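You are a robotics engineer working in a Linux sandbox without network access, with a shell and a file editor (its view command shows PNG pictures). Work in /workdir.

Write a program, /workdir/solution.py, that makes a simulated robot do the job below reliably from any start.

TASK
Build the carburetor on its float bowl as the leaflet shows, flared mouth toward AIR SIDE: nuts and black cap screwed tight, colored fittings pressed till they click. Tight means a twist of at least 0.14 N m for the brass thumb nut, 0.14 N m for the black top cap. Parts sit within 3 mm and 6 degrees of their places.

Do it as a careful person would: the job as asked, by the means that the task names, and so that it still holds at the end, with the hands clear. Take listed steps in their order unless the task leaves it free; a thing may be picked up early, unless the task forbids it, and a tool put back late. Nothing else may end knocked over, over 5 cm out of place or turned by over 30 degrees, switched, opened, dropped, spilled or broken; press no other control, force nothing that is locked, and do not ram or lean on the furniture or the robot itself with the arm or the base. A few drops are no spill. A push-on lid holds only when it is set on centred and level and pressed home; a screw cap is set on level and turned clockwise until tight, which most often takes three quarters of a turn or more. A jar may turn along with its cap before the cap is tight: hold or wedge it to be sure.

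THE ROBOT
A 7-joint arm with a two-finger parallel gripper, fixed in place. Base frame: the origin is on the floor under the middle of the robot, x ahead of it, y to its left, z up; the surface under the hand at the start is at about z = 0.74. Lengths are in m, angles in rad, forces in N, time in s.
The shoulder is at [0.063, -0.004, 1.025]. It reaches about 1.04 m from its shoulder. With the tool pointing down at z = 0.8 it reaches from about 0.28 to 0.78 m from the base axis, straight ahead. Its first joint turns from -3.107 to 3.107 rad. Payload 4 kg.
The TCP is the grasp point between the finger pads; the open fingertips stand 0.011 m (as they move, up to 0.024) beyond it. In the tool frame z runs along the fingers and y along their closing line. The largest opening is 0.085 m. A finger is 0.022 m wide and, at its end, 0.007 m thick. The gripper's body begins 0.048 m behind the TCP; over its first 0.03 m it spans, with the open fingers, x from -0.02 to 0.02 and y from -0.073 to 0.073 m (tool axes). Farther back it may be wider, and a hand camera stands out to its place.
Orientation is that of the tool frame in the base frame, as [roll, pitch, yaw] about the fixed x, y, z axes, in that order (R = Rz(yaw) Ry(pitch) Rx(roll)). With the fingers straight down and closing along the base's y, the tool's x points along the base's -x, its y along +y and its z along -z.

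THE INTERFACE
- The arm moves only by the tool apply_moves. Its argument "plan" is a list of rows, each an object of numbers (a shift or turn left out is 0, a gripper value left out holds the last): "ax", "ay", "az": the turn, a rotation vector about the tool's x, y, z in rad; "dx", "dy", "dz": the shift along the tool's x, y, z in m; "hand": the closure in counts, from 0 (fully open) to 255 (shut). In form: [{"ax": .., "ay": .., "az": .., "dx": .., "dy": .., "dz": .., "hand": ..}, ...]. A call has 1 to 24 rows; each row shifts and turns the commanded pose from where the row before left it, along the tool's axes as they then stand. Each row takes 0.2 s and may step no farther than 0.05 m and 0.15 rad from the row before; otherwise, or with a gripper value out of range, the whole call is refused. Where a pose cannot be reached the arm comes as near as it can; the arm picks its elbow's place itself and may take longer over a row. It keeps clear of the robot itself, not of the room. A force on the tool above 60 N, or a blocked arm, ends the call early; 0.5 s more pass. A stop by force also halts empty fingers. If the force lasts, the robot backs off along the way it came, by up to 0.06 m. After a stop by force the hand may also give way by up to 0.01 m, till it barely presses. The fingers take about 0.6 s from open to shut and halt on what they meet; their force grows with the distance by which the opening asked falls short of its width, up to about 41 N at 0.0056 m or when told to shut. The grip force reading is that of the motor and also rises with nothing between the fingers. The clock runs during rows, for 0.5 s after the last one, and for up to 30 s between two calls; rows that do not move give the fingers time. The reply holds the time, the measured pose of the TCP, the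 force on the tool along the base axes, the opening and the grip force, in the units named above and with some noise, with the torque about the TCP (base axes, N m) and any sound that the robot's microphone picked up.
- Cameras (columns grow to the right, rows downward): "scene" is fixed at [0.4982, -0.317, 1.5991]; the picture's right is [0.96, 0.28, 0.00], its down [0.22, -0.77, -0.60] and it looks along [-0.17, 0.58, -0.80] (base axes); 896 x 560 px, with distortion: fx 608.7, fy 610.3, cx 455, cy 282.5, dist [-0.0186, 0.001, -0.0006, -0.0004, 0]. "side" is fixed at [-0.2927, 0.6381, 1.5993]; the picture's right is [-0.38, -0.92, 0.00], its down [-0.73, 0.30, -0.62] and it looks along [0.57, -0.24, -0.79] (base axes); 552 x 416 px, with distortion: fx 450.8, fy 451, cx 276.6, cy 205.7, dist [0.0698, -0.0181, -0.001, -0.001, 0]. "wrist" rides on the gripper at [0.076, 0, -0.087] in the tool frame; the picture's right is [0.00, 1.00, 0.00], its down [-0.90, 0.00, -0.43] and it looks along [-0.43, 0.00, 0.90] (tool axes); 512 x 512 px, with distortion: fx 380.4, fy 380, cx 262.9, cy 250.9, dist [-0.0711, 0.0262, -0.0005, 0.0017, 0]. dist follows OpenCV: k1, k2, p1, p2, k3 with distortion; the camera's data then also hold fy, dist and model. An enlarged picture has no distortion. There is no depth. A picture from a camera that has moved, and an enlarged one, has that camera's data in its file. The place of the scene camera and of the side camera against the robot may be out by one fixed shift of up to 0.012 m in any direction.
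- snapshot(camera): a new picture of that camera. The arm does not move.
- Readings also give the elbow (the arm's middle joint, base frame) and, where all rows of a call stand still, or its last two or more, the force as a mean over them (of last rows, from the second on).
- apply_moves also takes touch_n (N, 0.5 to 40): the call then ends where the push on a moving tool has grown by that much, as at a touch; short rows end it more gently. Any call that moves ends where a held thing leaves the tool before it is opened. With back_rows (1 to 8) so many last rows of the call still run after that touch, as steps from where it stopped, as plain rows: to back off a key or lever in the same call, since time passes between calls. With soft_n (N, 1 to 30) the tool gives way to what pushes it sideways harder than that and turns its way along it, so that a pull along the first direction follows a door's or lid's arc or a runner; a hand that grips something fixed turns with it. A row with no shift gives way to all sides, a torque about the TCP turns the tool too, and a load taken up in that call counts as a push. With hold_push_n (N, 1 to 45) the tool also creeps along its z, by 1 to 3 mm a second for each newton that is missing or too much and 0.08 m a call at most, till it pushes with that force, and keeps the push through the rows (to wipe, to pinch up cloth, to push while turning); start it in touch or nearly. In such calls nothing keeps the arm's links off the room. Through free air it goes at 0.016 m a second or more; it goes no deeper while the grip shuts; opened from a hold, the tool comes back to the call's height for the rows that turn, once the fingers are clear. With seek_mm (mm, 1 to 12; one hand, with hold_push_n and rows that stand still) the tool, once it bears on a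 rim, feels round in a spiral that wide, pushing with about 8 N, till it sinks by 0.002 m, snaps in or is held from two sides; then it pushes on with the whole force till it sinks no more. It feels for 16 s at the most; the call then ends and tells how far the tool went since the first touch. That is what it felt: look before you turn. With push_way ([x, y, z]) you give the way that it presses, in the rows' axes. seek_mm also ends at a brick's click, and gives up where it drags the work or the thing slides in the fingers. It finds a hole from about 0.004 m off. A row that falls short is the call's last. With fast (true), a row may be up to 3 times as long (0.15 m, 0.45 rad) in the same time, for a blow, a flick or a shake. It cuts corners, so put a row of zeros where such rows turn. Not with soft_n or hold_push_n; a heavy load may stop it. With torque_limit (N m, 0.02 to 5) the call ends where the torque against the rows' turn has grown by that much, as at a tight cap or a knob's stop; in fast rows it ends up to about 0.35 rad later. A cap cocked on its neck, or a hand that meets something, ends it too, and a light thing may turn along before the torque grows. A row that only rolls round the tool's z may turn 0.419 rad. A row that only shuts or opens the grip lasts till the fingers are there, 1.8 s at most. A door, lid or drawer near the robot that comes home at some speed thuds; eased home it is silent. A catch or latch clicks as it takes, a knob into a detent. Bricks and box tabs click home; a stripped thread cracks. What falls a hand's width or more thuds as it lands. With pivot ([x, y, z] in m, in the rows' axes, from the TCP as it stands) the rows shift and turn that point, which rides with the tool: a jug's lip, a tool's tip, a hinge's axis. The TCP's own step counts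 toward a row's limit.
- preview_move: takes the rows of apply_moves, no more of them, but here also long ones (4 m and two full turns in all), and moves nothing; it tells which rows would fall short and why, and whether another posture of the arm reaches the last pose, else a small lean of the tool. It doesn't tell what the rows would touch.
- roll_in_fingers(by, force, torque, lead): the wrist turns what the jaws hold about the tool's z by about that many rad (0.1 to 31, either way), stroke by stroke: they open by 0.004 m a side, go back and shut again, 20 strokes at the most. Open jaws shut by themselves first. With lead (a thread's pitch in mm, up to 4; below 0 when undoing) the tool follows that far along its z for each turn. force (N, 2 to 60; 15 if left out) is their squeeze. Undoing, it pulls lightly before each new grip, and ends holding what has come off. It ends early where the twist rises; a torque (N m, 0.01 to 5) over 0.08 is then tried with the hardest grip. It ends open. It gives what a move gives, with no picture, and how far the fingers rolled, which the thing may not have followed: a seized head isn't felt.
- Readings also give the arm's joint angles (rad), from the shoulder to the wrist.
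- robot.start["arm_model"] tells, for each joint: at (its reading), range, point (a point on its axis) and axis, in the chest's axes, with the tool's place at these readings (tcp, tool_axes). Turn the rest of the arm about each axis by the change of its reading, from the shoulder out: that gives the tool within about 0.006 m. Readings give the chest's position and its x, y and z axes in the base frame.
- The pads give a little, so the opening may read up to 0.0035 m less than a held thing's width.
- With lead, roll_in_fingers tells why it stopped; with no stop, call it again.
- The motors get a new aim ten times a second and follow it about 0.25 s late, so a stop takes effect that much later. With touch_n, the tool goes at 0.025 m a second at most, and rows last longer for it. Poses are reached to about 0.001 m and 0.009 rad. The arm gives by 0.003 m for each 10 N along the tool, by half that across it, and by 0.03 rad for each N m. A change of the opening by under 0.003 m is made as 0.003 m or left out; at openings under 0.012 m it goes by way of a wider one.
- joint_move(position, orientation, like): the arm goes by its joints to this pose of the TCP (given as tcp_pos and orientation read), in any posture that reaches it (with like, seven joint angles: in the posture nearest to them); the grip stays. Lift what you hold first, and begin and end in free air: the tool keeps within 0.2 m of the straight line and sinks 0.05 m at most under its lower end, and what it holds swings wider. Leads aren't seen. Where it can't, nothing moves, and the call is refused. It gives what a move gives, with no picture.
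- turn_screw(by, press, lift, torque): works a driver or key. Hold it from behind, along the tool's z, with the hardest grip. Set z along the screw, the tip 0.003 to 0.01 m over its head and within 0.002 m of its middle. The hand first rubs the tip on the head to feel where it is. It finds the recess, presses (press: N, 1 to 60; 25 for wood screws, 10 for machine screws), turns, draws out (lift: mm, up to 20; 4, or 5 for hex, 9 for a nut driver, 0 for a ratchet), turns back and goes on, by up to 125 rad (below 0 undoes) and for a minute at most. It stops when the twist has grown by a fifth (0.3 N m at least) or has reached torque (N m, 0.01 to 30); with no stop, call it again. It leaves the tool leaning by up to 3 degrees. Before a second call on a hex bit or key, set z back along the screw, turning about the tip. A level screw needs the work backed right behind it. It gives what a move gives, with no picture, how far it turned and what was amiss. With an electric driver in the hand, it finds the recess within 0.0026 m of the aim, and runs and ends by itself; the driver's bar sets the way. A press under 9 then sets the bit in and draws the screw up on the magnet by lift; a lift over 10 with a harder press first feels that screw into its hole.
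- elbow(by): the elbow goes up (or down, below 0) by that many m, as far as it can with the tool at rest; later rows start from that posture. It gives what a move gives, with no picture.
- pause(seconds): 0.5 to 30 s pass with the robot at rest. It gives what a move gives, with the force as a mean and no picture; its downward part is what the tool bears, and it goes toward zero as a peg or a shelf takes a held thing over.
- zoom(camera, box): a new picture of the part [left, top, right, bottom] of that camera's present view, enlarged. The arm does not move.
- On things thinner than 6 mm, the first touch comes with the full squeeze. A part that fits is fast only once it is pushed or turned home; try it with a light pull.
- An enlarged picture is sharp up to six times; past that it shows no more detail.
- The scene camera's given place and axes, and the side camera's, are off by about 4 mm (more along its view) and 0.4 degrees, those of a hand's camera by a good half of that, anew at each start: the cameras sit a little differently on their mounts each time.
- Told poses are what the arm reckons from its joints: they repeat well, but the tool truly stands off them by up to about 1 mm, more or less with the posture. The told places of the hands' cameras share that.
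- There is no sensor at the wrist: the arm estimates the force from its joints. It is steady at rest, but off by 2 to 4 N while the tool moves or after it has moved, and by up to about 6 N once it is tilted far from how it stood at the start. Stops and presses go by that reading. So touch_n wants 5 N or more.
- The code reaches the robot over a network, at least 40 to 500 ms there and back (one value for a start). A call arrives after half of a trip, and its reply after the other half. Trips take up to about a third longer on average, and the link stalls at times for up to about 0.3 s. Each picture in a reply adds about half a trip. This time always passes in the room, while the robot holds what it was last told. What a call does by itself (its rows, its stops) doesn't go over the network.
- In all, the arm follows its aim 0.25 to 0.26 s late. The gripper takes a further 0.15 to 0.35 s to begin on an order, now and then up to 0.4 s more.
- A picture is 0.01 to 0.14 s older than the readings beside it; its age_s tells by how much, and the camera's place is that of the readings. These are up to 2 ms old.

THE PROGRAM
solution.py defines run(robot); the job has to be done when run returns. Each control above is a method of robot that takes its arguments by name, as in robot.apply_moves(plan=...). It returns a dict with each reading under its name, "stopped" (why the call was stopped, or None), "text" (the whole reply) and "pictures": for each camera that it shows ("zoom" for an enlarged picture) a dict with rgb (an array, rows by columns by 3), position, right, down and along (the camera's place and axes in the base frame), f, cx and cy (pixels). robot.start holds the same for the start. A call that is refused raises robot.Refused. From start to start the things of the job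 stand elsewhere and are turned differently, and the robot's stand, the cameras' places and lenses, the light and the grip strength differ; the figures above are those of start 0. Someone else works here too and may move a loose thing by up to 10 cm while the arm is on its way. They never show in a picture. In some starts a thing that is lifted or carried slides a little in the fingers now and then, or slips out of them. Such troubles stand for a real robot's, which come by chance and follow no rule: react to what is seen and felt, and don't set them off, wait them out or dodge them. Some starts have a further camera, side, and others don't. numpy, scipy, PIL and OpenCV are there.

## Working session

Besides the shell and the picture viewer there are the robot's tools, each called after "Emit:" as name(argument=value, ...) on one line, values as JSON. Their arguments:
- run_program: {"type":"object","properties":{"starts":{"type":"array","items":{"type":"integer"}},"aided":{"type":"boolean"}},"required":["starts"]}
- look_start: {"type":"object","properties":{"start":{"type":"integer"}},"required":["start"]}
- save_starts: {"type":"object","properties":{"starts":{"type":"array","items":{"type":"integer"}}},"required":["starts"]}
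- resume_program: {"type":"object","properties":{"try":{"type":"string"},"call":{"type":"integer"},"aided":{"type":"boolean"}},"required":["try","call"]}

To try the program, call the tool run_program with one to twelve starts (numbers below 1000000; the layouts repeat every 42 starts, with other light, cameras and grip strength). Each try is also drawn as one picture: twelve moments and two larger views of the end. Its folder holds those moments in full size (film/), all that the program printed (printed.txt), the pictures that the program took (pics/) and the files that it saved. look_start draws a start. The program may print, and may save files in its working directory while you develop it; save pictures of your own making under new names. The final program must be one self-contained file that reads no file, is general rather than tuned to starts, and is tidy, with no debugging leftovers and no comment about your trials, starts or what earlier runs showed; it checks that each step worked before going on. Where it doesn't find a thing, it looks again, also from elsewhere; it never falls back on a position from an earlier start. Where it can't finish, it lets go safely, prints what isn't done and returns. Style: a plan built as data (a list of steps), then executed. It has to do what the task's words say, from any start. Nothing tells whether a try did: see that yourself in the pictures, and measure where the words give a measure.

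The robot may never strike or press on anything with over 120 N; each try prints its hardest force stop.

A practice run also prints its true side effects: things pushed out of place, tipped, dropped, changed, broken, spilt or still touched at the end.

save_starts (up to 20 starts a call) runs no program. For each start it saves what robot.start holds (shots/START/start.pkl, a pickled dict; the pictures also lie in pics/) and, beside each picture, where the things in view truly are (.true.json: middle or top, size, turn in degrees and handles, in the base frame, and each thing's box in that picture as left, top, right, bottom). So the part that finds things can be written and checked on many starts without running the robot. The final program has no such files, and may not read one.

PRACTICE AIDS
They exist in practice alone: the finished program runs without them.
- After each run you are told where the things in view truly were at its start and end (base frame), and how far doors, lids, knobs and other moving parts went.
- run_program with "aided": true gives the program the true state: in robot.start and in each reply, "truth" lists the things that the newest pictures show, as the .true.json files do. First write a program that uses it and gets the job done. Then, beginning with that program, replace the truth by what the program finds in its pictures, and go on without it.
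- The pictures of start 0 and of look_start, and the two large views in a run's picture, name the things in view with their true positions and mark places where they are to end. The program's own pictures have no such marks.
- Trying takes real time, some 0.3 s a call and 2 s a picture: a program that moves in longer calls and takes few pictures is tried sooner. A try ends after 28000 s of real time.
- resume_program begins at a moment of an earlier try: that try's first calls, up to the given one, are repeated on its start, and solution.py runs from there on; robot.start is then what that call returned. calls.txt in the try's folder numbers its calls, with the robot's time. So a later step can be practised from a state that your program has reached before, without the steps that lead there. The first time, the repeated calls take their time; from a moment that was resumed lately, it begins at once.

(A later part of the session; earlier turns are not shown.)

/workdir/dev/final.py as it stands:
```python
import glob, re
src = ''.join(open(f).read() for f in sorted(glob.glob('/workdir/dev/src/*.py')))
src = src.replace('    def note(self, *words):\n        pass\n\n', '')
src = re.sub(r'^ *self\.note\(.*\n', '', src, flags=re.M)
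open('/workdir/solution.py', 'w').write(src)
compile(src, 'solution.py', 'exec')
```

Emit:
run_program(starts=[215,209,187,219], aided=true)

```text
start 215: the program ran to its end; ended at 1748 s after 710 calls; force stops 0; side effects: carb vent on the floor; carb nut0 was dropped, not set down; carb nut1 was dropped, not set down; picture: runs/065_start215/film.png
truly, at the start (base frame, m): black float middle [0.46, -0.085, 0.752], turned -82.0 degrees; black float middle [0.334, -0.007, 0.752], turned -139.0 degrees; green bowl gasket middle [0.38, 0.33, 0.755], turned -90.0 degrees; carburetor body middle [0.483, 0.119, 0.779], turned -169.0 degrees; throttle slide middle [0.362, -0.225, 0.769], turned 15.0 degrees; brass jet needle middle [0.551, -0.181, 0.778], turned -90.0 degrees; slide spring middle [0.44, -0.392, 0.752], turned -54.0 degrees; brass thumb nut middle [0.441, -0.007, 0.751], turned 156.0 degrees; brass thumb nut middle [0.345, 0.154, 0.751], turned -126.0 degrees; black top cap middle [0.525, -0.477, 0.758], turned 64.0 degrees; red cable boot middle [0.486, -0.139, 0.748], turned 55.0 degrees; blue choke plunger middle [0.623, -0.163, 0.748], turned 175.0 degrees; yellow vent cap middle [0.55, -0.3, 0.773], turned -90.0 degrees; white fuel inlet middle [0.55, -0.36, 0.779], turned -90.0 degrees
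truly, at the end (base frame, m): black float middle [0.46, -0.085, 0.752], turned -82.0 degrees; black float middle [0.334, -0.007, 0.752], turned -139.0 degrees; green bowl gasket middle [0.34, 0.307, 0.749], turned -46.0 degrees; carburetor body middle [0.483, 0.119, 0.779], turned -169.0 degrees; throttle slide middle [0.473, -0.227, 0.756], turned 103.0 degrees; brass jet needle middle [0.551, -0.181, 0.778], turned -90.0 degrees; slide spring middle [0.303, -0.418, 0.752], turned 10.0 degrees; brass thumb nut middle [0.321, -0.461, 0.751], turned 5.0 degrees; brass thumb nut middle [0.306, 0.401, 0.751], turned 177.0 degrees; black top cap middle [0.525, -0.477, 0.758], turned 64.0 degrees; red cable boot middle [0.523, 0.297, 0.748], turned -150.0 degrees; blue choke plunger middle [0.487, -0.327, 0.748], turned -52.0 degrees; yellow vent cap middle [0.215, -0.701, 0.007], turned -51.0 degrees; white fuel inlet middle [0.55, -0.36, 0.779], turned -90.0 degrees; tip-up leaflet middle [0.771, -0.255, 0.873], turned 90.0 degrees

start 209: the program ran to its end; ended at 2290 s after 959 calls; force stops 0; side effects: carb slide was dropped, not set down; carb nut0 was dropped, not set down; carb nut1 was dropped, not set down; picture: runs/065_start209/film.png
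truly, at the start (base frame, m): black float middle [0.464, 0.191, 0.752], turned 37.0 degrees; black float middle [0.271, 0.345, 0.752], turned 177.0 degrees; green bowl gasket middle [0.177, 0.502, 0.755], turned -45.0 degrees; carburetor body middle [0.396, 0.541, 0.779], turned -39.0 degrees; throttle slide middle [0.553, 0.111, 0.769], turned -13.0 degrees; brass jet needle middle [0.659, 0.262, 0.778], turned -45.0 degrees; slide spring middle [0.604, 0.253, 0.752], turned 0.0 degrees; brass thumb nut middle [0.306, 0.508, 0.751], turned 128.0 degrees; brass thumb nut middle [0.195, 0.653, 0.751], turned 123.0 degrees; black top cap middle [0.733, 0.267, 0.758], turned 177.0 degrees; red cable boot middle [0.339, 0.242, 0.748], turned -19.0 degrees; blue choke plunger middle [0.441, 0.242, 0.748], turned -143.0 degrees; yellow vent cap middle [0.742, 0.177, 0.773], turned -45.0 degrees; white fuel inlet middle [0.785, 0.134, 0.779], turned -45.0 degrees
truly, at the end (base frame, m):

start 187: the program ran to its end; ended at 1642 s after 627 calls; force stops 0; side effects: carb slide on the floor; carb nut1 was dropped, not set down; carb slide was dropped, not set down; carb nut0 was dropped, not set down; picture: runs/065_start187/film.png
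truly, at the start (base frame, m): black float middle [0.443, -0.049, 0.752], turned 115.0 degrees; black float middle [0.39, 0.052, 0.752], turned -21.0 degrees; green bowl gasket middle [0.383, 0.181, 0.755], turned -87.0 degrees; carburetor body middle [0.556, 0.178, 0.779], turned -26.0 degrees; throttle slide middle [0.343, -0.368, 0.769], turned 168.0 degrees; brass jet needle middle [0.551, -0.331, 0.778], turned -90.0 degrees; slide spring middle [0.453, -0.256, 0.752], turned -159.0 degrees; brass thumb nut middle [0.578, -0.042, 0.751], turned 163.0 degrees; brass thumb nut middle [0.428, -0.159, 0.751], turned -92.0 degrees; black top cap middle [0.427, -0.338, 0.758], turned 122.0 degrees; red cable boot middle [0.397, -0.609, 0.748], turned -127.0 degrees; blue choke plunger middle [0.49, -0.445, 0.748], turned -90.0 degrees; yellow vent cap middle [0.55, -0.45, 0.773], turned -90.0 degrees; white fuel inlet middle [0.55, -0.51, 0.779], turned -90.0 degrees
truly, at the end (base frame, m): black float middle [0.439, -0.059, 0.752], turned 102.0 degrees; black float middle [0.39, 0.052, 0.752], turned -21.0 degrees; green bowl gasket middle [0.383, 0.181, 0.755], turned -87.0 degrees; carburetor body middle [0.556, 0.178, 0.779], turned -26.0 degrees; throttle slide middle [0.071, -0.314, 0.016], turned 41.0 degrees; brass jet needle middle [0.551, -0.331, 0.778], turned -90.0 degrees; slide spring middle [0.38, -0.561, 0.752], turned 172.0 degrees; brass thumb nut middle [0.342, 0.013, 0.751], turned -20.0 degrees; brass thumb nut middle [0.459, -0.441, 0.751], turned 148.0 degrees; black top cap middle [0.427, -0.338, 0.758], turned 122.0 degrees; red cable boot middle [0.345, -0.398, 0.748], turned 42.0 degrees; blue choke plunger middle [0.526, 0.099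, 0.748], turned 106.0 degrees; yellow vent cap middle [0.588, -0.051, 0.747], turned -114.0 degrees; white fuel inlet middle [0.55, -0.51, 0.779], turned -90.0 degrees; carburetor leaflet middle [0.774, 0.074, 0.873], turned -88.0 degrees; spool shaft middle [0.99, 0.06, 0.824], turned 90.0 degrees

start 219: the program ran to its end; ended at 2311 s after 972 calls; force stops 0; side effects: carb spring on the floor; carb boot on the floor; carb nut1 was dropped, not set down; carb slide was dropped, not set down; carb nut0 was dropped, not set down; picture: runs/065_start219/film.png
truly, at the start (base frame, m): black float middle [0.457, 0.273, 0.752], turned 68.0 degrees; black float middle [0.336, 0.381, 0.752], turned 151.0 degrees; green bowl gasket middle [0.035, 0.573, 0.755], turned -45.0 degrees; carburetor body middle [0.213, 0.572, 0.779], turned 38.0 degrees; throttle slide middle [0.736, 0.175, 0.769], turned -70.0 degrees; brass jet needle middle [0.517, 0.333, 0.778], turned -45.0 degrees; slide spring middle [0.537, 0.379, 0.752], turned 142.0 degrees; brass thumb nut middle [0.174, 0.436, 0.751], turned 115.0 degrees; brass thumb nut middle [0.199, 0.696, 0.751], turned 111.0 degrees; black top cap middle [0.483, 0.108, 0.758], turned -67.0 degrees; red cable boot middle [0.238, 0.261, 0.748], turned 140.0 degrees; blue choke plunger middle [0.458, 0.175, 0.748], turned -85.0 degrees; yellow vent cap middle [0.601, 0.247, 0.773], turned -45.0 degrees; white fuel inlet middle [0.643, 0.205, 0.779], turned -45.0 degrees
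truly, at the end (base frame, m):
```

```bash
cd /workdir; grep -h FLING runs/065_*/log.txt; grep -h -i trouble runs/065_*/log.txt | head -40; ls dev dev/src; wc -l dev/src/*
```

```text
FLING blue choke plunger speed 0.3 up -0.0 went 0.10 z 0.748
FLING thumb nut speed 0.08 up 0.0 went 0.03 z 0.751
FLING red cable boot speed 0.0 up 0.0 went 0.07 z 0.748
FLING slide spring trouble no free way for the hand
FLING throttle slide speed 0.08 up 1.0 went 0.04 z 0.756
FLING yellow vent cap speed 0.0 up 1.0 went 0.00 z 0.752
FLING blue choke plunger speed 0.08 up -0.0 went 0.16 z 0.748
FLING thumb nut speed 0.0 up -0.0 went 0.00 z 0.751
FLING red cable boot speed 0.3 up 0.0 went 0.06 z 0.748
FLING throttle slide speed 0.0 up 0.0 went 0.00 z 0.756
FLING yellow vent cap speed 0.3 up 1.0 went 0.07 z 0.747
FLING blue choke plunger speed 0.0 up -0.0 went 0.14 z 0.748
FLING thumb nut speed 0.3 up 0.0 went 0.26 z 0.751
FLING red cable boot speed 0.08 up 0.0 went 0.01 z 0.748
FLING throttle slide speed 0.3 up 0.0 went 0.30 z 0.016
FLING yellow vent cap speed 0.08 up 0.1 went 0.05 z 0.747
FLING blue choke plunger speed 0.3 up -0.0 went unseen
FLING thumb nut speed 0.08 up 0.0 went unseen
FLING red cable boot speed 0.0 up -0.0 went unseen
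FLING slide spring speed 0.3 up 1.0 went unseen
FLING throttle slide speed 0.08 up 1.0 went unseen
FLING yellow vent cap speed 0.0 up 1.0 went unseen
FLING blue choke plunger speed 0.08 up -1.0 went unseen
FLING thumb nut speed 0.0 up -0.0 went unseen
FLING red cable boot speed 0.3 up -0.0 went unseen
FLING slide spring speed 0.08 up 1.0 went unseen
FLING throttle slide speed 0.0 up 0.0 went unseen
FLING yellow vent cap speed 0.3 up -1.0 went 0.16 z 0.747
FLING blue choke plunger speed 0.0 up -0.0 went 0.05 z 0.753
FLING thumb nut speed 0.3 up 0.0 went 0.03 z 0.751
FLING red cable boot trouble no free way for the hand
FLING slide spring speed 0.0 up 0.0 went unseen
FLING throttle slide speed 0.3 up -0.0 went unseen
FLING yellow vent cap speed 0.08 up 0.1 went unseen
FLING blue choke plunger speed 0.3 up -0.0 went 0.02 z 0.748
FLING thumb nut speed 0.08 up 0.0 went 0.07 z 0.751
FLING red cable boot speed 0.0 up 0.0 went 0.05 z 0.748
FLING slide spring speed 0.3 up 1.0 went 0.02 z 0.752
FLING throttle slide speed 0.08 up 1.0 went 0.05 z 0.756
FLING yellow vent cap speed 0.0 up 1.0 went 0.00 z 0.752
FLING blue choke plunger speed 0.08 up -0.0 went 0.17 z 0.748
FLING thumb nut speed 0.0 up 0.0 went 0.00 z 0.751
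FLING red cable boot speed 0.3 up -0.0 went 0.00 z 0.754
FLING slide spring speed 0.08 up 1.0 went 0.03 z 0.750
FLING throttle slide trouble 'NoneType' object is not subscriptable
FLING yellow vent cap speed 0.3 up 1.0 went 0.04 z 0.747
FLING blue choke plunger speed 0.0 up -0.0 went 0.03 z 0.748
FLING thumb nut speed 0.3 up 0.0 went 0.20 z 0.751
FLING red cable boot speed 0.08 up 1.0 went 0.00 z 0.748
FLING slide spring speed 0.0 up 0.0 went 0.09 z 0.752
FLING yellow vent cap speed 0.08 up 0.1 went 0.35 z 0.007
FLING blue choke plunger speed 0.3 up -0.0 went 0.20 z 0.748
FLING thumb nut speed 0.08 up 0.0 went 0.07 z 0.751
FLING red cable boot speed 0.0 up -0.0 went 0.00 z 0.748
FLING slide spring speed 0.3 up 1.0 went 0.06 z 0.750
FLING throttle slide speed 0.08 up 1.0 went 0.06 z 0.756
FLING yellow vent cap speed 0.0 up 1.0 went 0.00 z 0.752
FLING blue choke plunger speed 0.08 up -0.0 went 0.09 z 0.748
FLING thumb nut speed 0.0 up 0.0 went 0.14 z 0.755
FLING red cable boot speed 0.3 up -0.0 went 1.23 z 0.014
FLING slide spring speed 0.08 up -0.0 went 0.15 z 0.750
FLING throttle slide speed 0.0 up 0.0 went 0.02 z 0.756
FLING yellow vent cap speed 0.3 up 1.0 went 0.08 z 0.747
FLING blue choke plunger speed 0.0 up -0.0 went unseen
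FLING thumb nut speed 0.3 up 0.0 went unseen
FLING red cable boot trouble the red cable boot was not found
FLING slide spring speed 0.0 up 0.0 went unseen
FLING throttle slide speed 0.3 up -0.0 went unseen
FLING yellow vent cap speed 0.08 up 0.1 went unseen
FLING slide spring trouble no free way for the hand
FLING red cable boot trouble no free way for the hand
FLING throttle slide trouble 'NoneType' object is not subscriptable
FLING red cable boot trouble the red cable boot was not found
dev:
a.png
a1.py
abc.png
at.py
b.png
b1.py
b2.py
base0.py
blk.sh
bowlfit.pkl
br.sh
c.png
c1.py
c2.py
colours.pkl
d1.py
d2.py
d3.py
d4.py
d5.py
dbg.py
dims.py
dl.py
drops.py
ds.sh
exp
final.py
final_v1.py
final_v2.py
final_v3.py
final_v4.py
g1.py
g2.py
g3.py
g4.py
grips.py
h1.py
h2.py
kin0.py
lib.py
mg.py
mk.py
mont.py
o1.txt
o2.txt
ortho.py
ov.py
p1.py
p2.py
p3.py
pf.py
pf2.py
pf3.py
r1.py
rec_026_start10.pkl
rec_026_start11.pkl
rec_026_start13.pkl
rec_026_start14.pkl
rec_030_start12.pkl
rec_030_start15.pkl
rec_030_start16.pkl
rec_030_start17.pkl
rec_030_start18.pkl
rec_030_start19.pkl
rec_030_start20.pkl
rec_030_start21.pkl
rec_030_start22.pkl
rec_030_start26.pkl
rec_030_start27.pkl
rec_030_start7.pkl
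rec_031_start23.pkl
rec_031_start24.pkl
rec_031_start25.pkl
rec_031_start28.pkl
rec_031_start29.pkl
rec_031_start46.pkl
rec_031_start55.pkl
rec_031_start56.pkl
rec_031_start61.pkl
rec_031_start63.pkl
rec_031_start64.pkl
rl.py
s1.py
s2.py
s3.py
s4.py
s5.py
s6.py
s7.py
sheet.py
sheet0.png
sheet1.png
sheet2.png
slips.py
src
src_026
src_040
src_044
src_048
src_053
src_v4
stub.py
sub.py
t1.py
t2.py
t3.py
t4.py
t_up.py
tb.py
tones.py
tower.py
tri.py
truth.py
tw.py
tw2.py
v1.py
vis0.py
vt.py
x_fling.py
x_ledge.py

dev/src:
10_geometry.py
20_shapes.py
25_kinds.py
30_arm.py
40_view.py
50_scene.py
60_planner.py
70_finder.py
80_builder.py
   264 dev/src/10_geometry.py
   123 dev/src/20_shapes.py
   121 dev/src/25_kinds.py
   150 dev/src/30_arm.py
   203 dev/src/40_view.py
   256 dev/src/50_scene.py
   333 dev/src/60_planner.py
   280 dev/src/70_finder.py
   345 dev/src/80_builder.py
  2075 total
```

```bash
cd /workdir; python3 dev/final.py; awk 'length>135' solution.py; wc -l solution.py; sed -n 1,520p solution.py
```

```text
2056 solution.py
"""Builds the carburetor on its float bowl, step by step as the leaflet shows.

The parts are found by colour and outline in the hand camera's pictures and
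measured by fitting their edges. Each is gripped, stood upright if need be,
measured again in the fingers, and then set in, pressed or screwed home.
Shapes are given in mm; everything else is in m, rad and N.
"""
from contextlib import contextmanager, suppress
from copy import copy
from dataclasses import dataclass, replace
from functools import cache, cached_property, partial
from itertools import chain, islice, product

import cv2
import numpy as np
from scipy import ndimage
from scipy.spatial import ConvexHull, cKDTree
from scipy.spatial.transform import Rotation

MM, DEG = 1e-3, np.pi / 180
X, Y, Z = np.eye(3)


class Trouble(Exception):
    """Something did not go as it should."""


# ---------------------------------------------------------------- geometry

def norm(v):
    return np.linalg.norm(v, axis=-1)


def unit(v):
    return np.asarray(v, float) / (norm(v)[..., None] + 1e-12)


def wrap(angle):
    return (angle + np.pi) % (2 * np.pi) - np.pi


def between(u, v):
    return np.arccos(np.clip((unit(u) * unit(v)).sum(-1), -1, 1))


def spin(axis, angle):
    return Rotation.from_rotvec(np.asarray(angle, float)[..., None] * axis).as_matrix()


def pose(R=np.eye(3), p=(0, 0, 0)):
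    T = np.eye(4)
    T[:3, :3], T[:3, 3] = R, p
    return T


def shift(p):
    return pose(p=p)


def turned(axis, angle):
    return pose(spin(axis, angle))


def inv(T):
    return pose(T[:3, :3].T, -T[:3, :3].T @ T[:3, 3])


def put(T, points):
    return np.asarray(points) @ T[:3, :3].T + T[:3, 3]


def about(point, axis, angle):
    """The turn about an axis through a point."""
    return shift(point) @ turned(axis, angle) @ shift(-point)


def twist(x):
    """The pose of a shift x[:3] and a rotation vector x[3:]."""
    return pose(Rotation.from_rotvec(x[3:]).as_matrix(), x[:3])


def untwist(T):
    return np.r_[T[:3, 3], Rotation.from_matrix(T[:3, :3]).as_rotvec()]


def level(heading):
    return np.array([np.cos(heading), np.sin(heading), 0])


def heading_of(v):
    return np.arctan2(v[1], v[0])


def circle(axis, count):
    """Unit vectors all round an axis."""
    a = unit(np.cross(axis, X if abs(axis[0]) < 0.8 else Y))
    angles = (np.arange(count)[:, None] + 0.5) * 2 * np.pi / count
    return a * np.cos(angles) + np.cross(axis, a) * np.sin(angles)


def grid(*axes):
    return np.stack(np.meshgrid(*axes, indexing="ij"), -1).reshape(-1, len(axes))


class Shape:
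    """A thing as coloured cones, blocks and thin plates, with its sharp edges.

    bore: the radius and the height of an opening down its axis, through which one can look in.
    """

    def __init__(self, bore=None):
        self.cones, self.blocks, self.plates, self.spots, self.ways, self.bore = [], [], [], [], [], bore

    def ring(self, centre, radius, axis=Z):
        out = circle(axis, 12 + 2 * round(radius))
        self.spots.append((centre + radius * out) * MM)
        self.ways.append(np.cross(axis, out))
        return self

    def line(self, *corners):
        for a, b in zip(np.array(corners, float), np.array(corners[1:], float)):
            count = 2 + round(norm(b - a) / 5)
            self.spots.append((a + (b - a) * (np.arange(count)[:, None] + 1) / (count + 1)) * MM)
            self.ways.append(np.tile(unit(b - a), (count, 1)))
        return self

    def frame(self, x, y, z):
        return self.line((x, y, z), (-x, y, z), (-x, -y, z), (x, -y, z), (x, y, z))

    def cone(self, colour, a, b, ra, rb, outlined=True):
        self.cones.append((np.array(a) * MM, np.array(b) * MM, ra * MM, rb * MM, colour, outlined))
        return self

    def block(self, colour, a, b):
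        self.blocks.append((np.minimum(a, b) * MM, np.maximum(a, b) * MM, colour))
        return self

    def plate(self, colour, *corners):
        self.plates.append((np.array(corners) * MM, colour))
        return self

    def lathe(self, colour, *profile, at=(0, 0), outlined=True):
        """A turned piece from (radius, height) pairs, bottom first."""
        for (ra, za), (rb, zb) in zip(profile, profile[1:]):
            if zb > za:
                self.cone(colour, (*at, za), (*at, zb), ra, rb, outlined and zb - za > 2.5)
        return self

    def rings(self, *profile, at=(0, 0)):
        for radius, z in profile:
            self.ring((*at, z), radius)
        return self

    def edges(self, eye):
        """Points and directions of the edges and outlines as seen from eye."""
        spots, ways = list(self.spots), list(self.ways)
        for a, b, ra, rb, _, outlined in self.cones:
            length, axis = norm(b - a), unit(b - a)
            height = (eye - a) @ axis
            out = eye - a - height * axis
            cos = (ra + (rb - ra) * height / length) / (norm(out) + 1e-9)
            if not outlined or abs(cos) > 0.9:
                continue
            count = 3 + round(length / (2.5 * MM))
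            along = (np.arange(count)[:, None] + 1) / (count + 1)
            for side in (-1, 1):
                w = cos * unit(out) + side * np.sqrt(1 - cos ** 2) * np.cross(axis, unit(out))
                p, q = a + ra * w, b + rb * w
                spots.append(p + (q - p) * along)
                ways.append(np.tile(unit(q - p), (count, 1)))
        spots, ways = np.vstack(spots), np.vstack(ways)
        shown = ~self.hides(spots, eye)
        return spots[shown], ways[shown]

    def hides(self, points, eye, skin=0.15 * MM):
        """Which of the points this shape hides from eye."""
        ray, hit = eye - points, np.zeros(len(points), bool)
        with np.errstate(all="ignore"):
            for low, high, _ in self.blocks:
                t0, t1 = (low + skin - points) / ray, (high - skin - points) / ray
                hit |= np.maximum(np.minimum(t0, t1).max(1), 0) < np.minimum(np.maximum(t0, t1).min(1), 1)
            for corners, _ in self.plates:
                sides = np.roll(corners, -1, 0) - corners
                normal = np.cross(*sides[:2])
                t = (corners[0] - points) @ normal / (ray @ normal)
                inside = np.cross(sides, (points + t[:, None] * ray)[:, None] - corners) @ normal > 0
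                hit |= (t > 0.002) & (t < 1) & inside.all(1)
            for a, b, ra, rb, _, _ in self.cones:
                length, axis = norm(b - a), unit(b - a)
                height, rise = (points - a) @ axis, ray @ axis
                out, away = points - a - height[:, None] * axis, ray - rise[:, None] * axis
                t0, t1 = -height / rise, (length - height) / rise
                first, last = np.maximum(np.minimum(t0, t1), 0), np.minimum(np.maximum(t0, t1), 1)
                nearest = np.clip(-(out * away).sum(1) / (away * away).sum(1), first, last)
                for t in (first, last, nearest):
                    radius = ra + (rb - ra) * (height + t * rise) / length
                    hit |= (last - first > 1e-4) & (norm(out + t[:, None] * away) < radius - skin)
            if self.bore:
                radius, top = np.array(self.bore) * MM
                rim = points + ray * (top - points[:, 2:]) / ray[:, 2:]
                hit = np.where(norm(points[:, :2]) < radius, (points[:, 2] < top - skin) & (norm(rim[:, :2]) > radius + skin), hit)
        return hit

    @cached_property
    def solids(self):
        """The corners and the colour of each convex piece."""
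        pieces = [(grid(*zip(low, high)), colour) for low, high, colour in self.blocks] + self.plates
        for a, b, ra, rb, colour, _ in self.cones:
            out = circle(unit(b - a), 16)
            pieces.append((np.vstack([a + ra * out, b + rb * out]), colour))
        return pieces

    @cached_property
    def corners(self):
        return np.vstack([corners for corners, _ in self.solids])

    @cached_property
    def colours(self):
        return list(dict.fromkeys(colour for _, colour in self.solids))

    @cached_property
    def pieces(self):
        """For each piece that shows: its rows in corners, and the number of its colour."""
        ends = np.cumsum([len(corners) for corners, _ in self.solids])
        return [(slice(end - len(corners), end), 1 + self.colours.index(colour))
                for end, (corners, colour) in zip(ends, self.solids) if colour != "air"]

    @cached_property
    def middle(self):
        return (self.corners.min(0) + self.corners.max(0)) / 2

    @cached_property
    def top(self):
        return self.corners[:, 2].max()

    @cached_property
    def reach(self):
        return norm(self.corners - self.middle).max()

    @cached_property
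    def boxed(self):
        """The same as plain blocks: one round each piece, or one round the whole if it is small."""
        boxes = Shape()
        for corners in [corners for corners, _ in self.solids] if self.reach > 0.04 else [self.corners]:
            boxes.block(None, corners.min(0) / MM, corners.max(0) / MM)
        return boxes

    @cached_property
    def skin(self):
        """Points all over the surface."""
        gap, points = 4 * MM, []
        for low, high, _ in self.blocks:
            inside = grid(*(np.linspace(a, b, 2 + int((b - a) / gap)) for a, b in zip(low, high)))
            points.append(inside[((inside == low) | (inside == high)).any(1)])
        for corners, _ in self.plates:
            a, b, c, d = corners[[0, 1, 2, -1]]
            u, v = grid(*(np.linspace(0, 1, 2 + int(norm(side) / (1.5 * gap))) for side in (b - a, d - a))).T[..., None]
            points.append((a + u * (b - a)) * (1 - v) + (d + u * (c - d)) * v)
        for a, b, ra, rb, _, _ in self.cones:
            out = circle(unit(b - a), 8 + int(7 * max(ra, rb) / gap))
            points += [a + (b - a) * t + (ra + (rb - ra) * t) * out
                       for t in np.linspace(0, 1, 2 + int(norm(b - a) / gap))]
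            points += [end + r * t * out for end, r in ((a, ra), (b, rb)) for t in np.arange(0, 1, gap / r)]
        return np.vstack(points)


# ---------------------------------------------------------------- the parts

STUDS, PINS = (-64, 64), (-16, 16)
INLET_BOSS, CHOKE_BOSS, VENT_BOSS = (28, -20, 44), (0, 36, 60), (0, -38, 60)
RACK_HOLES, RACK_TOP, CRADLE_TOP = (-90, -30, 30, 90), 30, 14


def bowl_shape():
    s = Shape().block("wood", (-80, -45, 0), (80, 45, 18)).frame(80, 45, 18)
    s.line((-30, -45.1, 3.4), (30, -45.1, 3.4)).line((-30, -45.1, 3.4), (-30, -45.1, 18)).line((30, -45.1, 3.4), (30, -45.1, 18))
    for k, stud, pin in zip((-1, 1), STUDS, PINS):
        s.block("steel", (-34, k * 25.6, 18), (34, k * 27.4, 51.5)).block("steel", (k * 32.6, -27, 18), (k * 34.6, 27, 51.5))
        s.block("steel", (k * 34, -9.1, 45), (k * 72.5, 9.1, 51.2))
        s.line((k * 35, -9.1, 51.2), (k * 72.5, -9.1, 51.2), (k * 72.5, 9.1, 51.2), (k * 35, 9.1, 51.2))
        s.line((-30, k * 27.4, 51.5), (30, k * 27.4, 51.5)).line((-30, k * 25.6, 51.5), (30, k * 25.6, 51.5))
        s.line((k * 32.6, -23, 51.5), (k * 32.6, 23, 51.5))
        s.lathe("steel", (2.95, 52), (2.95, 72.5), (2, 74), at=(stud, 0)).ring((stud, 0, 74), 2)
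        s.lathe("steel", (1.5, 24), (1.5, 50), at=(pin, 0))
        for side in (-1, 1):
            s.line(*[np.array((k * 68, side * 34, 24)) + 5.6 * level((30 + 60 * n) * DEG) for n in range(7)])
    return s.block("steel", (-33, -26, 18), (33, 26, 23))


def rack_shape():
    s = Shape().block("teak", (-115, -15, 0), (115, 15, RACK_TOP)).frame(114.6, 14.6, RACK_TOP)
    for x in RACK_HOLES:
        s.ring((x, 0, RACK_TOP), 4.2)
    return s


def cradle_shape():
    s = Shape().block("teak", (-30, -40, 0), (30, 40, 4))
    for k in (-1, 1):
        s.block("teak", (k * 22, -40, 0), (k * 28, 40, CRADLE_TOP))
        s.line(*[(k * x, y, CRADLE_TOP) for x, y in ((22, 40), (28, 40), (28, -40), (22, -40), (22, 40))])
    return s


def stand_shape():
    s = Shape().plate("steel", (-210, -87, 2), (210, -87, 2), (210, 87, 2), (-210, 87, 2))
    for y in (-87, -83):
        s.plate("steel", (-210, y, 2), (210, y, 2), (210, y + 143, 270), (-210, y + 143, 270))
    for x in (-127, 127):
        s.plate("steel", (x, -82, 2), (x, 75, 2), (x, 14, 182))
    s.line((-210, -87, 2), (210, -87, 2)).line((-210, -80, 2), (-210, 87, 2), (210, 87, 2), (210, -80, 2))
    return s.line((-210, -87, 2), (-210, 56, 270), (210, 56, 270), (210, -87, 2))


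def float_shape():
    s = Shape().block("black", (-11.8, -20.7, 0.3), (11.8, 20.7, 23.8)).frame(11.8, 20.7, 23.7).frame(11.8, 20.7, 0.3)
    for x, y in product((-11.8, 11.8), (-20.7, 20.7)):
        s.line((x, y, 0.3), (x, y, 23.7))
    return s.rings((4.2, 0), (4.2, 24))


def gasket_shape():
    s = Shape()
    for k, stud in zip((-1, 1), STUDS):
        s.block("mint", (-35, k * 22, 0), (35, k * 28, 3)).block("mint", (k * 29, -28, 0), (k * 35, 28, 3))
        s.block("mint", (k * 34, -10, 0), (k * 75, 10, 3))
        for z in (0, 3):
            s.line(*[(k * x, k * y, z) for x, y in ((35, 28), (35, 10), (75, 10), (75, -10), (35, -10), (35, -28), (-35, -28))])
            s.ring((stud, 0, z), 3.7)
    return s.frame(29, 22, 0).frame(29, 22, 3)


def body_shape():
    s = Shape((17.86, 78)).block("steel", (-34.5, -27.4, 0), (34.5, 27.4, 4.8)).block("steel", (-74.5, -9.4, 0), (74.5, 9.4, 3.9))
    for k, stud in zip((-1, 1), STUDS):
        s.line(*[(k * x, k * y, 4.8) for x, y in ((34.5, 10), (34.5, 27.4), (-34.5, 27.4), (-34.5, 10))])
        s.line(*[(k * x, y, 3.9) for x, y in ((35, 9.4), (74.5, 9.4), (74.5, -9.4), (35, -9.4))]).ring((stud, 0, 3.9), 3.66)
    s.lathe("steel", (20.5, 4), (20.5, 68), (18.85, 68), (18.85, 78)).rings((20.5, 68), (18.85, 78), (17.86, 78))
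    for (x, y, z), radius, foot in ((INLET_BOSS, 6.75, 5), (CHOKE_BOSS, 7.65, 46), (VENT_BOSS, 7.65, 47)):
        s.lathe("steel", (radius, foot), (radius, z), at=(x, y)).rings((radius, z), (4.6, z), at=(x, y))
    s.cone("steel", (0, -50, 28), (0, -26, 28), 22, 18.5).cone("steel", (0, -26, 28), (0, 46, 28), 18.5, 18.5)
    return s.ring((0, -50, 28), 22, Y).ring((0, 46, 28), 18.5, Y)


def nut_shape():
    s = Shape().lathe("brass", (7.9, 0), (7.9, 9), (11, 9), (11, 30))
    return s.rings((7.8, 0.2), (11, 8.9), (10.9, 30))


def inlet_shape():
    s = Shape().lathe("steel", (2.6, 0), (3.6, 1), (3.6, 9), (7, 9), (7, 23), (3, 23), (3, 30), (4, 30), (2.8, 36))
    return s.rings((2.6, 0), (7, 9), (7, 22.5), (4, 30), (2.8, 36))


def choke_shape():
    s = Shape().lathe("brass", (2.6, 0), (3.6, 1), (3.6, 9), (6.8, 9), (6.8, 13)).lathe("blue", (8, 13), (8, 24.5), (6.7, 26))
    return s.rings((2.6, 0), (6.8, 9), (8, 13), (6.7, 26))


def vent_shape():
    s = Shape().lathe("brass", (2.6, 0), (3.6, 1), (3.6, 9), (7, 9), (7, 21), (8.5, 21), (8.5, 25))
    return s.rings((2.6, 0), (7, 9), (8.5, 21), (8.3, 25))


def slide_shape():
    s = Shape((12.9, 58)).lathe("mirror", (15.9, 0), (15.9, 57)).lathe("dusk", (15.9, 57), (15.9, 58))
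    return s.rings((2, 0), (15.9, 0), (15.9, 58), (12.9, 58), (12.9, 52.5), (3.5, 52.5))


def needle_shape():
    return Shape().lathe("brass", (1.35, 0), (1.35, 54.5), (5, 54.5), (5, 66)).rings((1, 0.3), (4.9, 54.7), (4.8, 65.7))


def spring_shape():
    s = Shape()
    for x, y, _ in 9 * circle(Z, 24):
        s.lathe("wire", (1.1, 0), (1.1, 23), at=(x, y), outlined=False)
    return s.lathe("air", (10.1, 0), (10.1, 22)).rings((10.1, 1), (10.1, 22.7), (8.5, 23))


def cap_shape():
    s = Shape().lathe("black", (23.8, 0), (23.8, 25)).lathe("brass", (4, 25), (4, 35), (3, 36))
    return s.rings((23.7, 0.7), (23.6, 25), (3, 36))


def boot_shape():
    return Shape().lathe("red", (8, 0), (8, 16), (4.1, 26.5), (3.4, 27)).rings((8, 0), (4.1, 26.5))


@dataclass
class Grip:
    """Where the fingers can take a part (mm): its width, the stretch of its axis that has this width,
    how much of that the pads had best cover, the closing line (None: any), how far behind the
    fingertips the part had best lie, and where the place is beside its axis."""
    width: float
    zone: tuple
    bite: float
    across: np.ndarray = None
    depth: float = 4
    at: tuple = (0, 0)


@dataclass(eq=False)
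class Kind:
    """A sort of thing. sides: how often it looks the same in a turn about its axis (0: round)."""
    name: str
    shape: Shape
    colour: str
    sides: int = 0
    tilts: tuple = ((0, 0),)
    grips: tuple = ()
    peg: float = 0
    reversible: bool = False
    squeeze: float = 8
    sure: float = 0.62

    @cached_property
    def rests(self):
        """Its poses at rest on a level top, with its middle over the origin."""
        rests = []
        for about_x, about_y in self.tilts:
            T = turned(Y, about_y * DEG) @ turned(X, about_x * DEG)
            rests.append(shift(-np.r_[put(T, self.shape.middle)[:2], put(T, self.shape.corners)[:, 2].min()]) @ T)
        return rests


@dataclass(eq=False)
class Thing:
    kind: Kind
    pose: np.ndarray
    score: float = 0
    loose: bool = True

    @property
    def middle(self):
        return put(self.pose, self.kind.shape.middle)

    @property
    def corners(self):
        return put(self.pose, self.kind.shape.corners)

    def covers(self, point):
        return (abs(put(inv(self.pose), point)[:2]) < self.kind.shape.corners[:, :2].max(0)).all()


UPRIGHT, LYING, UPENDED = (0, 0), (0, 90), (0, 180)
BOWL = Kind("float bowl", bowl_shape(), "wood", 2)
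RACK = Kind("rack", rack_shape(), "teak", 2)
CRADLE = Kind("cradle", cradle_shape(), "teak", 2)
STAND = Kind("leaflet stand", stand_shape(), "steel", 1)
FLOAT = Kind("float", float_shape(), "black", 2, (UPRIGHT, LYING, (90, 0)),
             (Grip(24, (0, 24), 8, X), Grip(42, (0, 24), 8, Y)), reversible=True)
GASKET = Kind("gasket", gasket_shape(), "mint", 2, (UPRIGHT,),
              tuple(Grip(width, (0, 3), 3, Y, 8, at)
                    for width, *at in ((56, 0, 0), (20, 55, 0), (20, -55, 0), (6, 0, 25), (6, 0, -25))),
              reversible=True, squeeze=2, sure=0.45)
BODY = Kind("carburetor body", body_shape(), "steel", 1, (UPRIGHT,), (Grip(41, (46, 68), 15, X),), sure=0.45)
NUT = Kind("thumb nut", nut_shape(), "brass", 0, (UPRIGHT, LYING, UPENDED), (Grip(22, (9, 30), 12),))
INLET = Kind("white fuel inlet", inlet_shape(), "steel", 0, (LYING,), (Grip(14, (9, 23), 8),), 9)
CHOKE = Kind("blue choke plunger", choke_shape(), "blue", 0, ((0, 92), UPENDED), (Grip(16, (13, 25), 9),), 9)
VENT = Kind("yellow vent cap", vent_shape(), "brass", 0, ((0, 84), UPENDED), (Grip(17, (14, 25), 8),), 9)
SLIDE = Kind("throttle slide", slide_shape(), "dusk", 0, (UPRIGHT, LYING), (Grip(32, (0, 58), 15),), sure=0.45)
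NEEDLE = Kind("jet needle", needle_shape(), "brass", 0, ((0, 86),), (Grip(10, (54.5, 66), 7),), 25, sure=0.45)
SPRING = Kind("slide spring", spring_shape(), "wire", 0, (UPRIGHT, LYING), (Grip(20, (0, 23), 8),), reversible=True)
CAP = Kind("black top cap", cap_shape(), "black", 0, (UPRIGHT, LYING), (Grip(48, (0, 25), 11),), squeeze=2.5)
BOOT = Kind("red cable boot", boot_shape(), "red", 0, (UPRIGHT, LYING), (Grip(16, (0, 16), 10),))


@dataclass
class Step:
    """One step of the leaflet. Lengths are in mm.

    seat: the part's place on the thing that it goes onto. entry: how far over its seat it first meets that thing.
    stop: how far over its seat it comes to rest until it is pressed or screwed. drop: how far over its seat
    it may be let go. lean: how far the hand may lean (degrees). pitch: of its thread.
    """
    name: str
    way: str
    kind: Kind
    onto: Kind
    seat: tuple
    entry: float
    stop: float = 0
    drop: float = 0
    lean: float = 30
    pitch: float = 0


def in_boss(boss):
    return *boss[:2], boss[2] - 9


PLAN = [
    Step("first float on its pin", "square", FLOAT, BOWL, (PINS[0], 0, 24), entry=28, drop=20),
    Step("second float on its pin", "square", FLOAT, BOWL, (PINS[1], 0, 24), entry=28, drop=20),
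    Step("gasket over the studs", "set", GASKET, BOWL, (0, 0, 52), entry=22, drop=10),
    Step("body over the studs", "set", BODY, BOWL, (0, 0, 55), entry=19),
    Step("first thumb nut", "screw", NUT, BOWL, (STUDS[0], 0, 59.5), entry=14.5, stop=6, lean=0, pitch=1),
    Step("second thumb nut", "screw", NUT, BOWL, (STUDS[1], 0, 59.5), entry=14.5, stop=6, lean=0, pitch=1),
    Step("white inlet in the side boss", "press", INLET, BODY, in_boss(INLET_BOSS), entry=9, stop=1, drop=4, lean=45),
    Step("blue choke in the rear boss", "press", CHOKE, BODY, in_boss(CHOKE_BOSS), entry=9, stop=1, drop=4, lean=45),
    Step("yellow vent in the front boss", "press", VENT, BODY, in_boss(VENT_BOSS), entry=9, stop=1, drop=4, lean=45),
    Step("slide in the tower", "set", SLIDE, BODY, (0, 0, 12), entry=66, drop=35),
    Step("needle in the slide", "set", NEEDLE, BODY, (0, 0, 10), entry=60, drop=30),
    Step("spring in the slide", "set", SPRING, BODY, (0, 0, 64.5), entry=14, drop=8),
    Step("black cap on the tower", "screw", CAP, BODY, (0, 0, 68.7), entry=10, stop=6, lean=0, pitch=2),
    Step("red boot on the cap", "press", BOOT, CAP, (0, 0, 25.5), entry=11, stop=2, drop=4, lean=60),
]


# ----------------------------------------------------------------- the arm

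WIDEST = 85 * MM


def fingertip(opening):
    """How far the fingertips stand beyond the TCP."""
    return np.interp(opening / MM, (0, 22, 45, 65, 85), (24, 24.2, 22, 17.7, 11)) * MM
```

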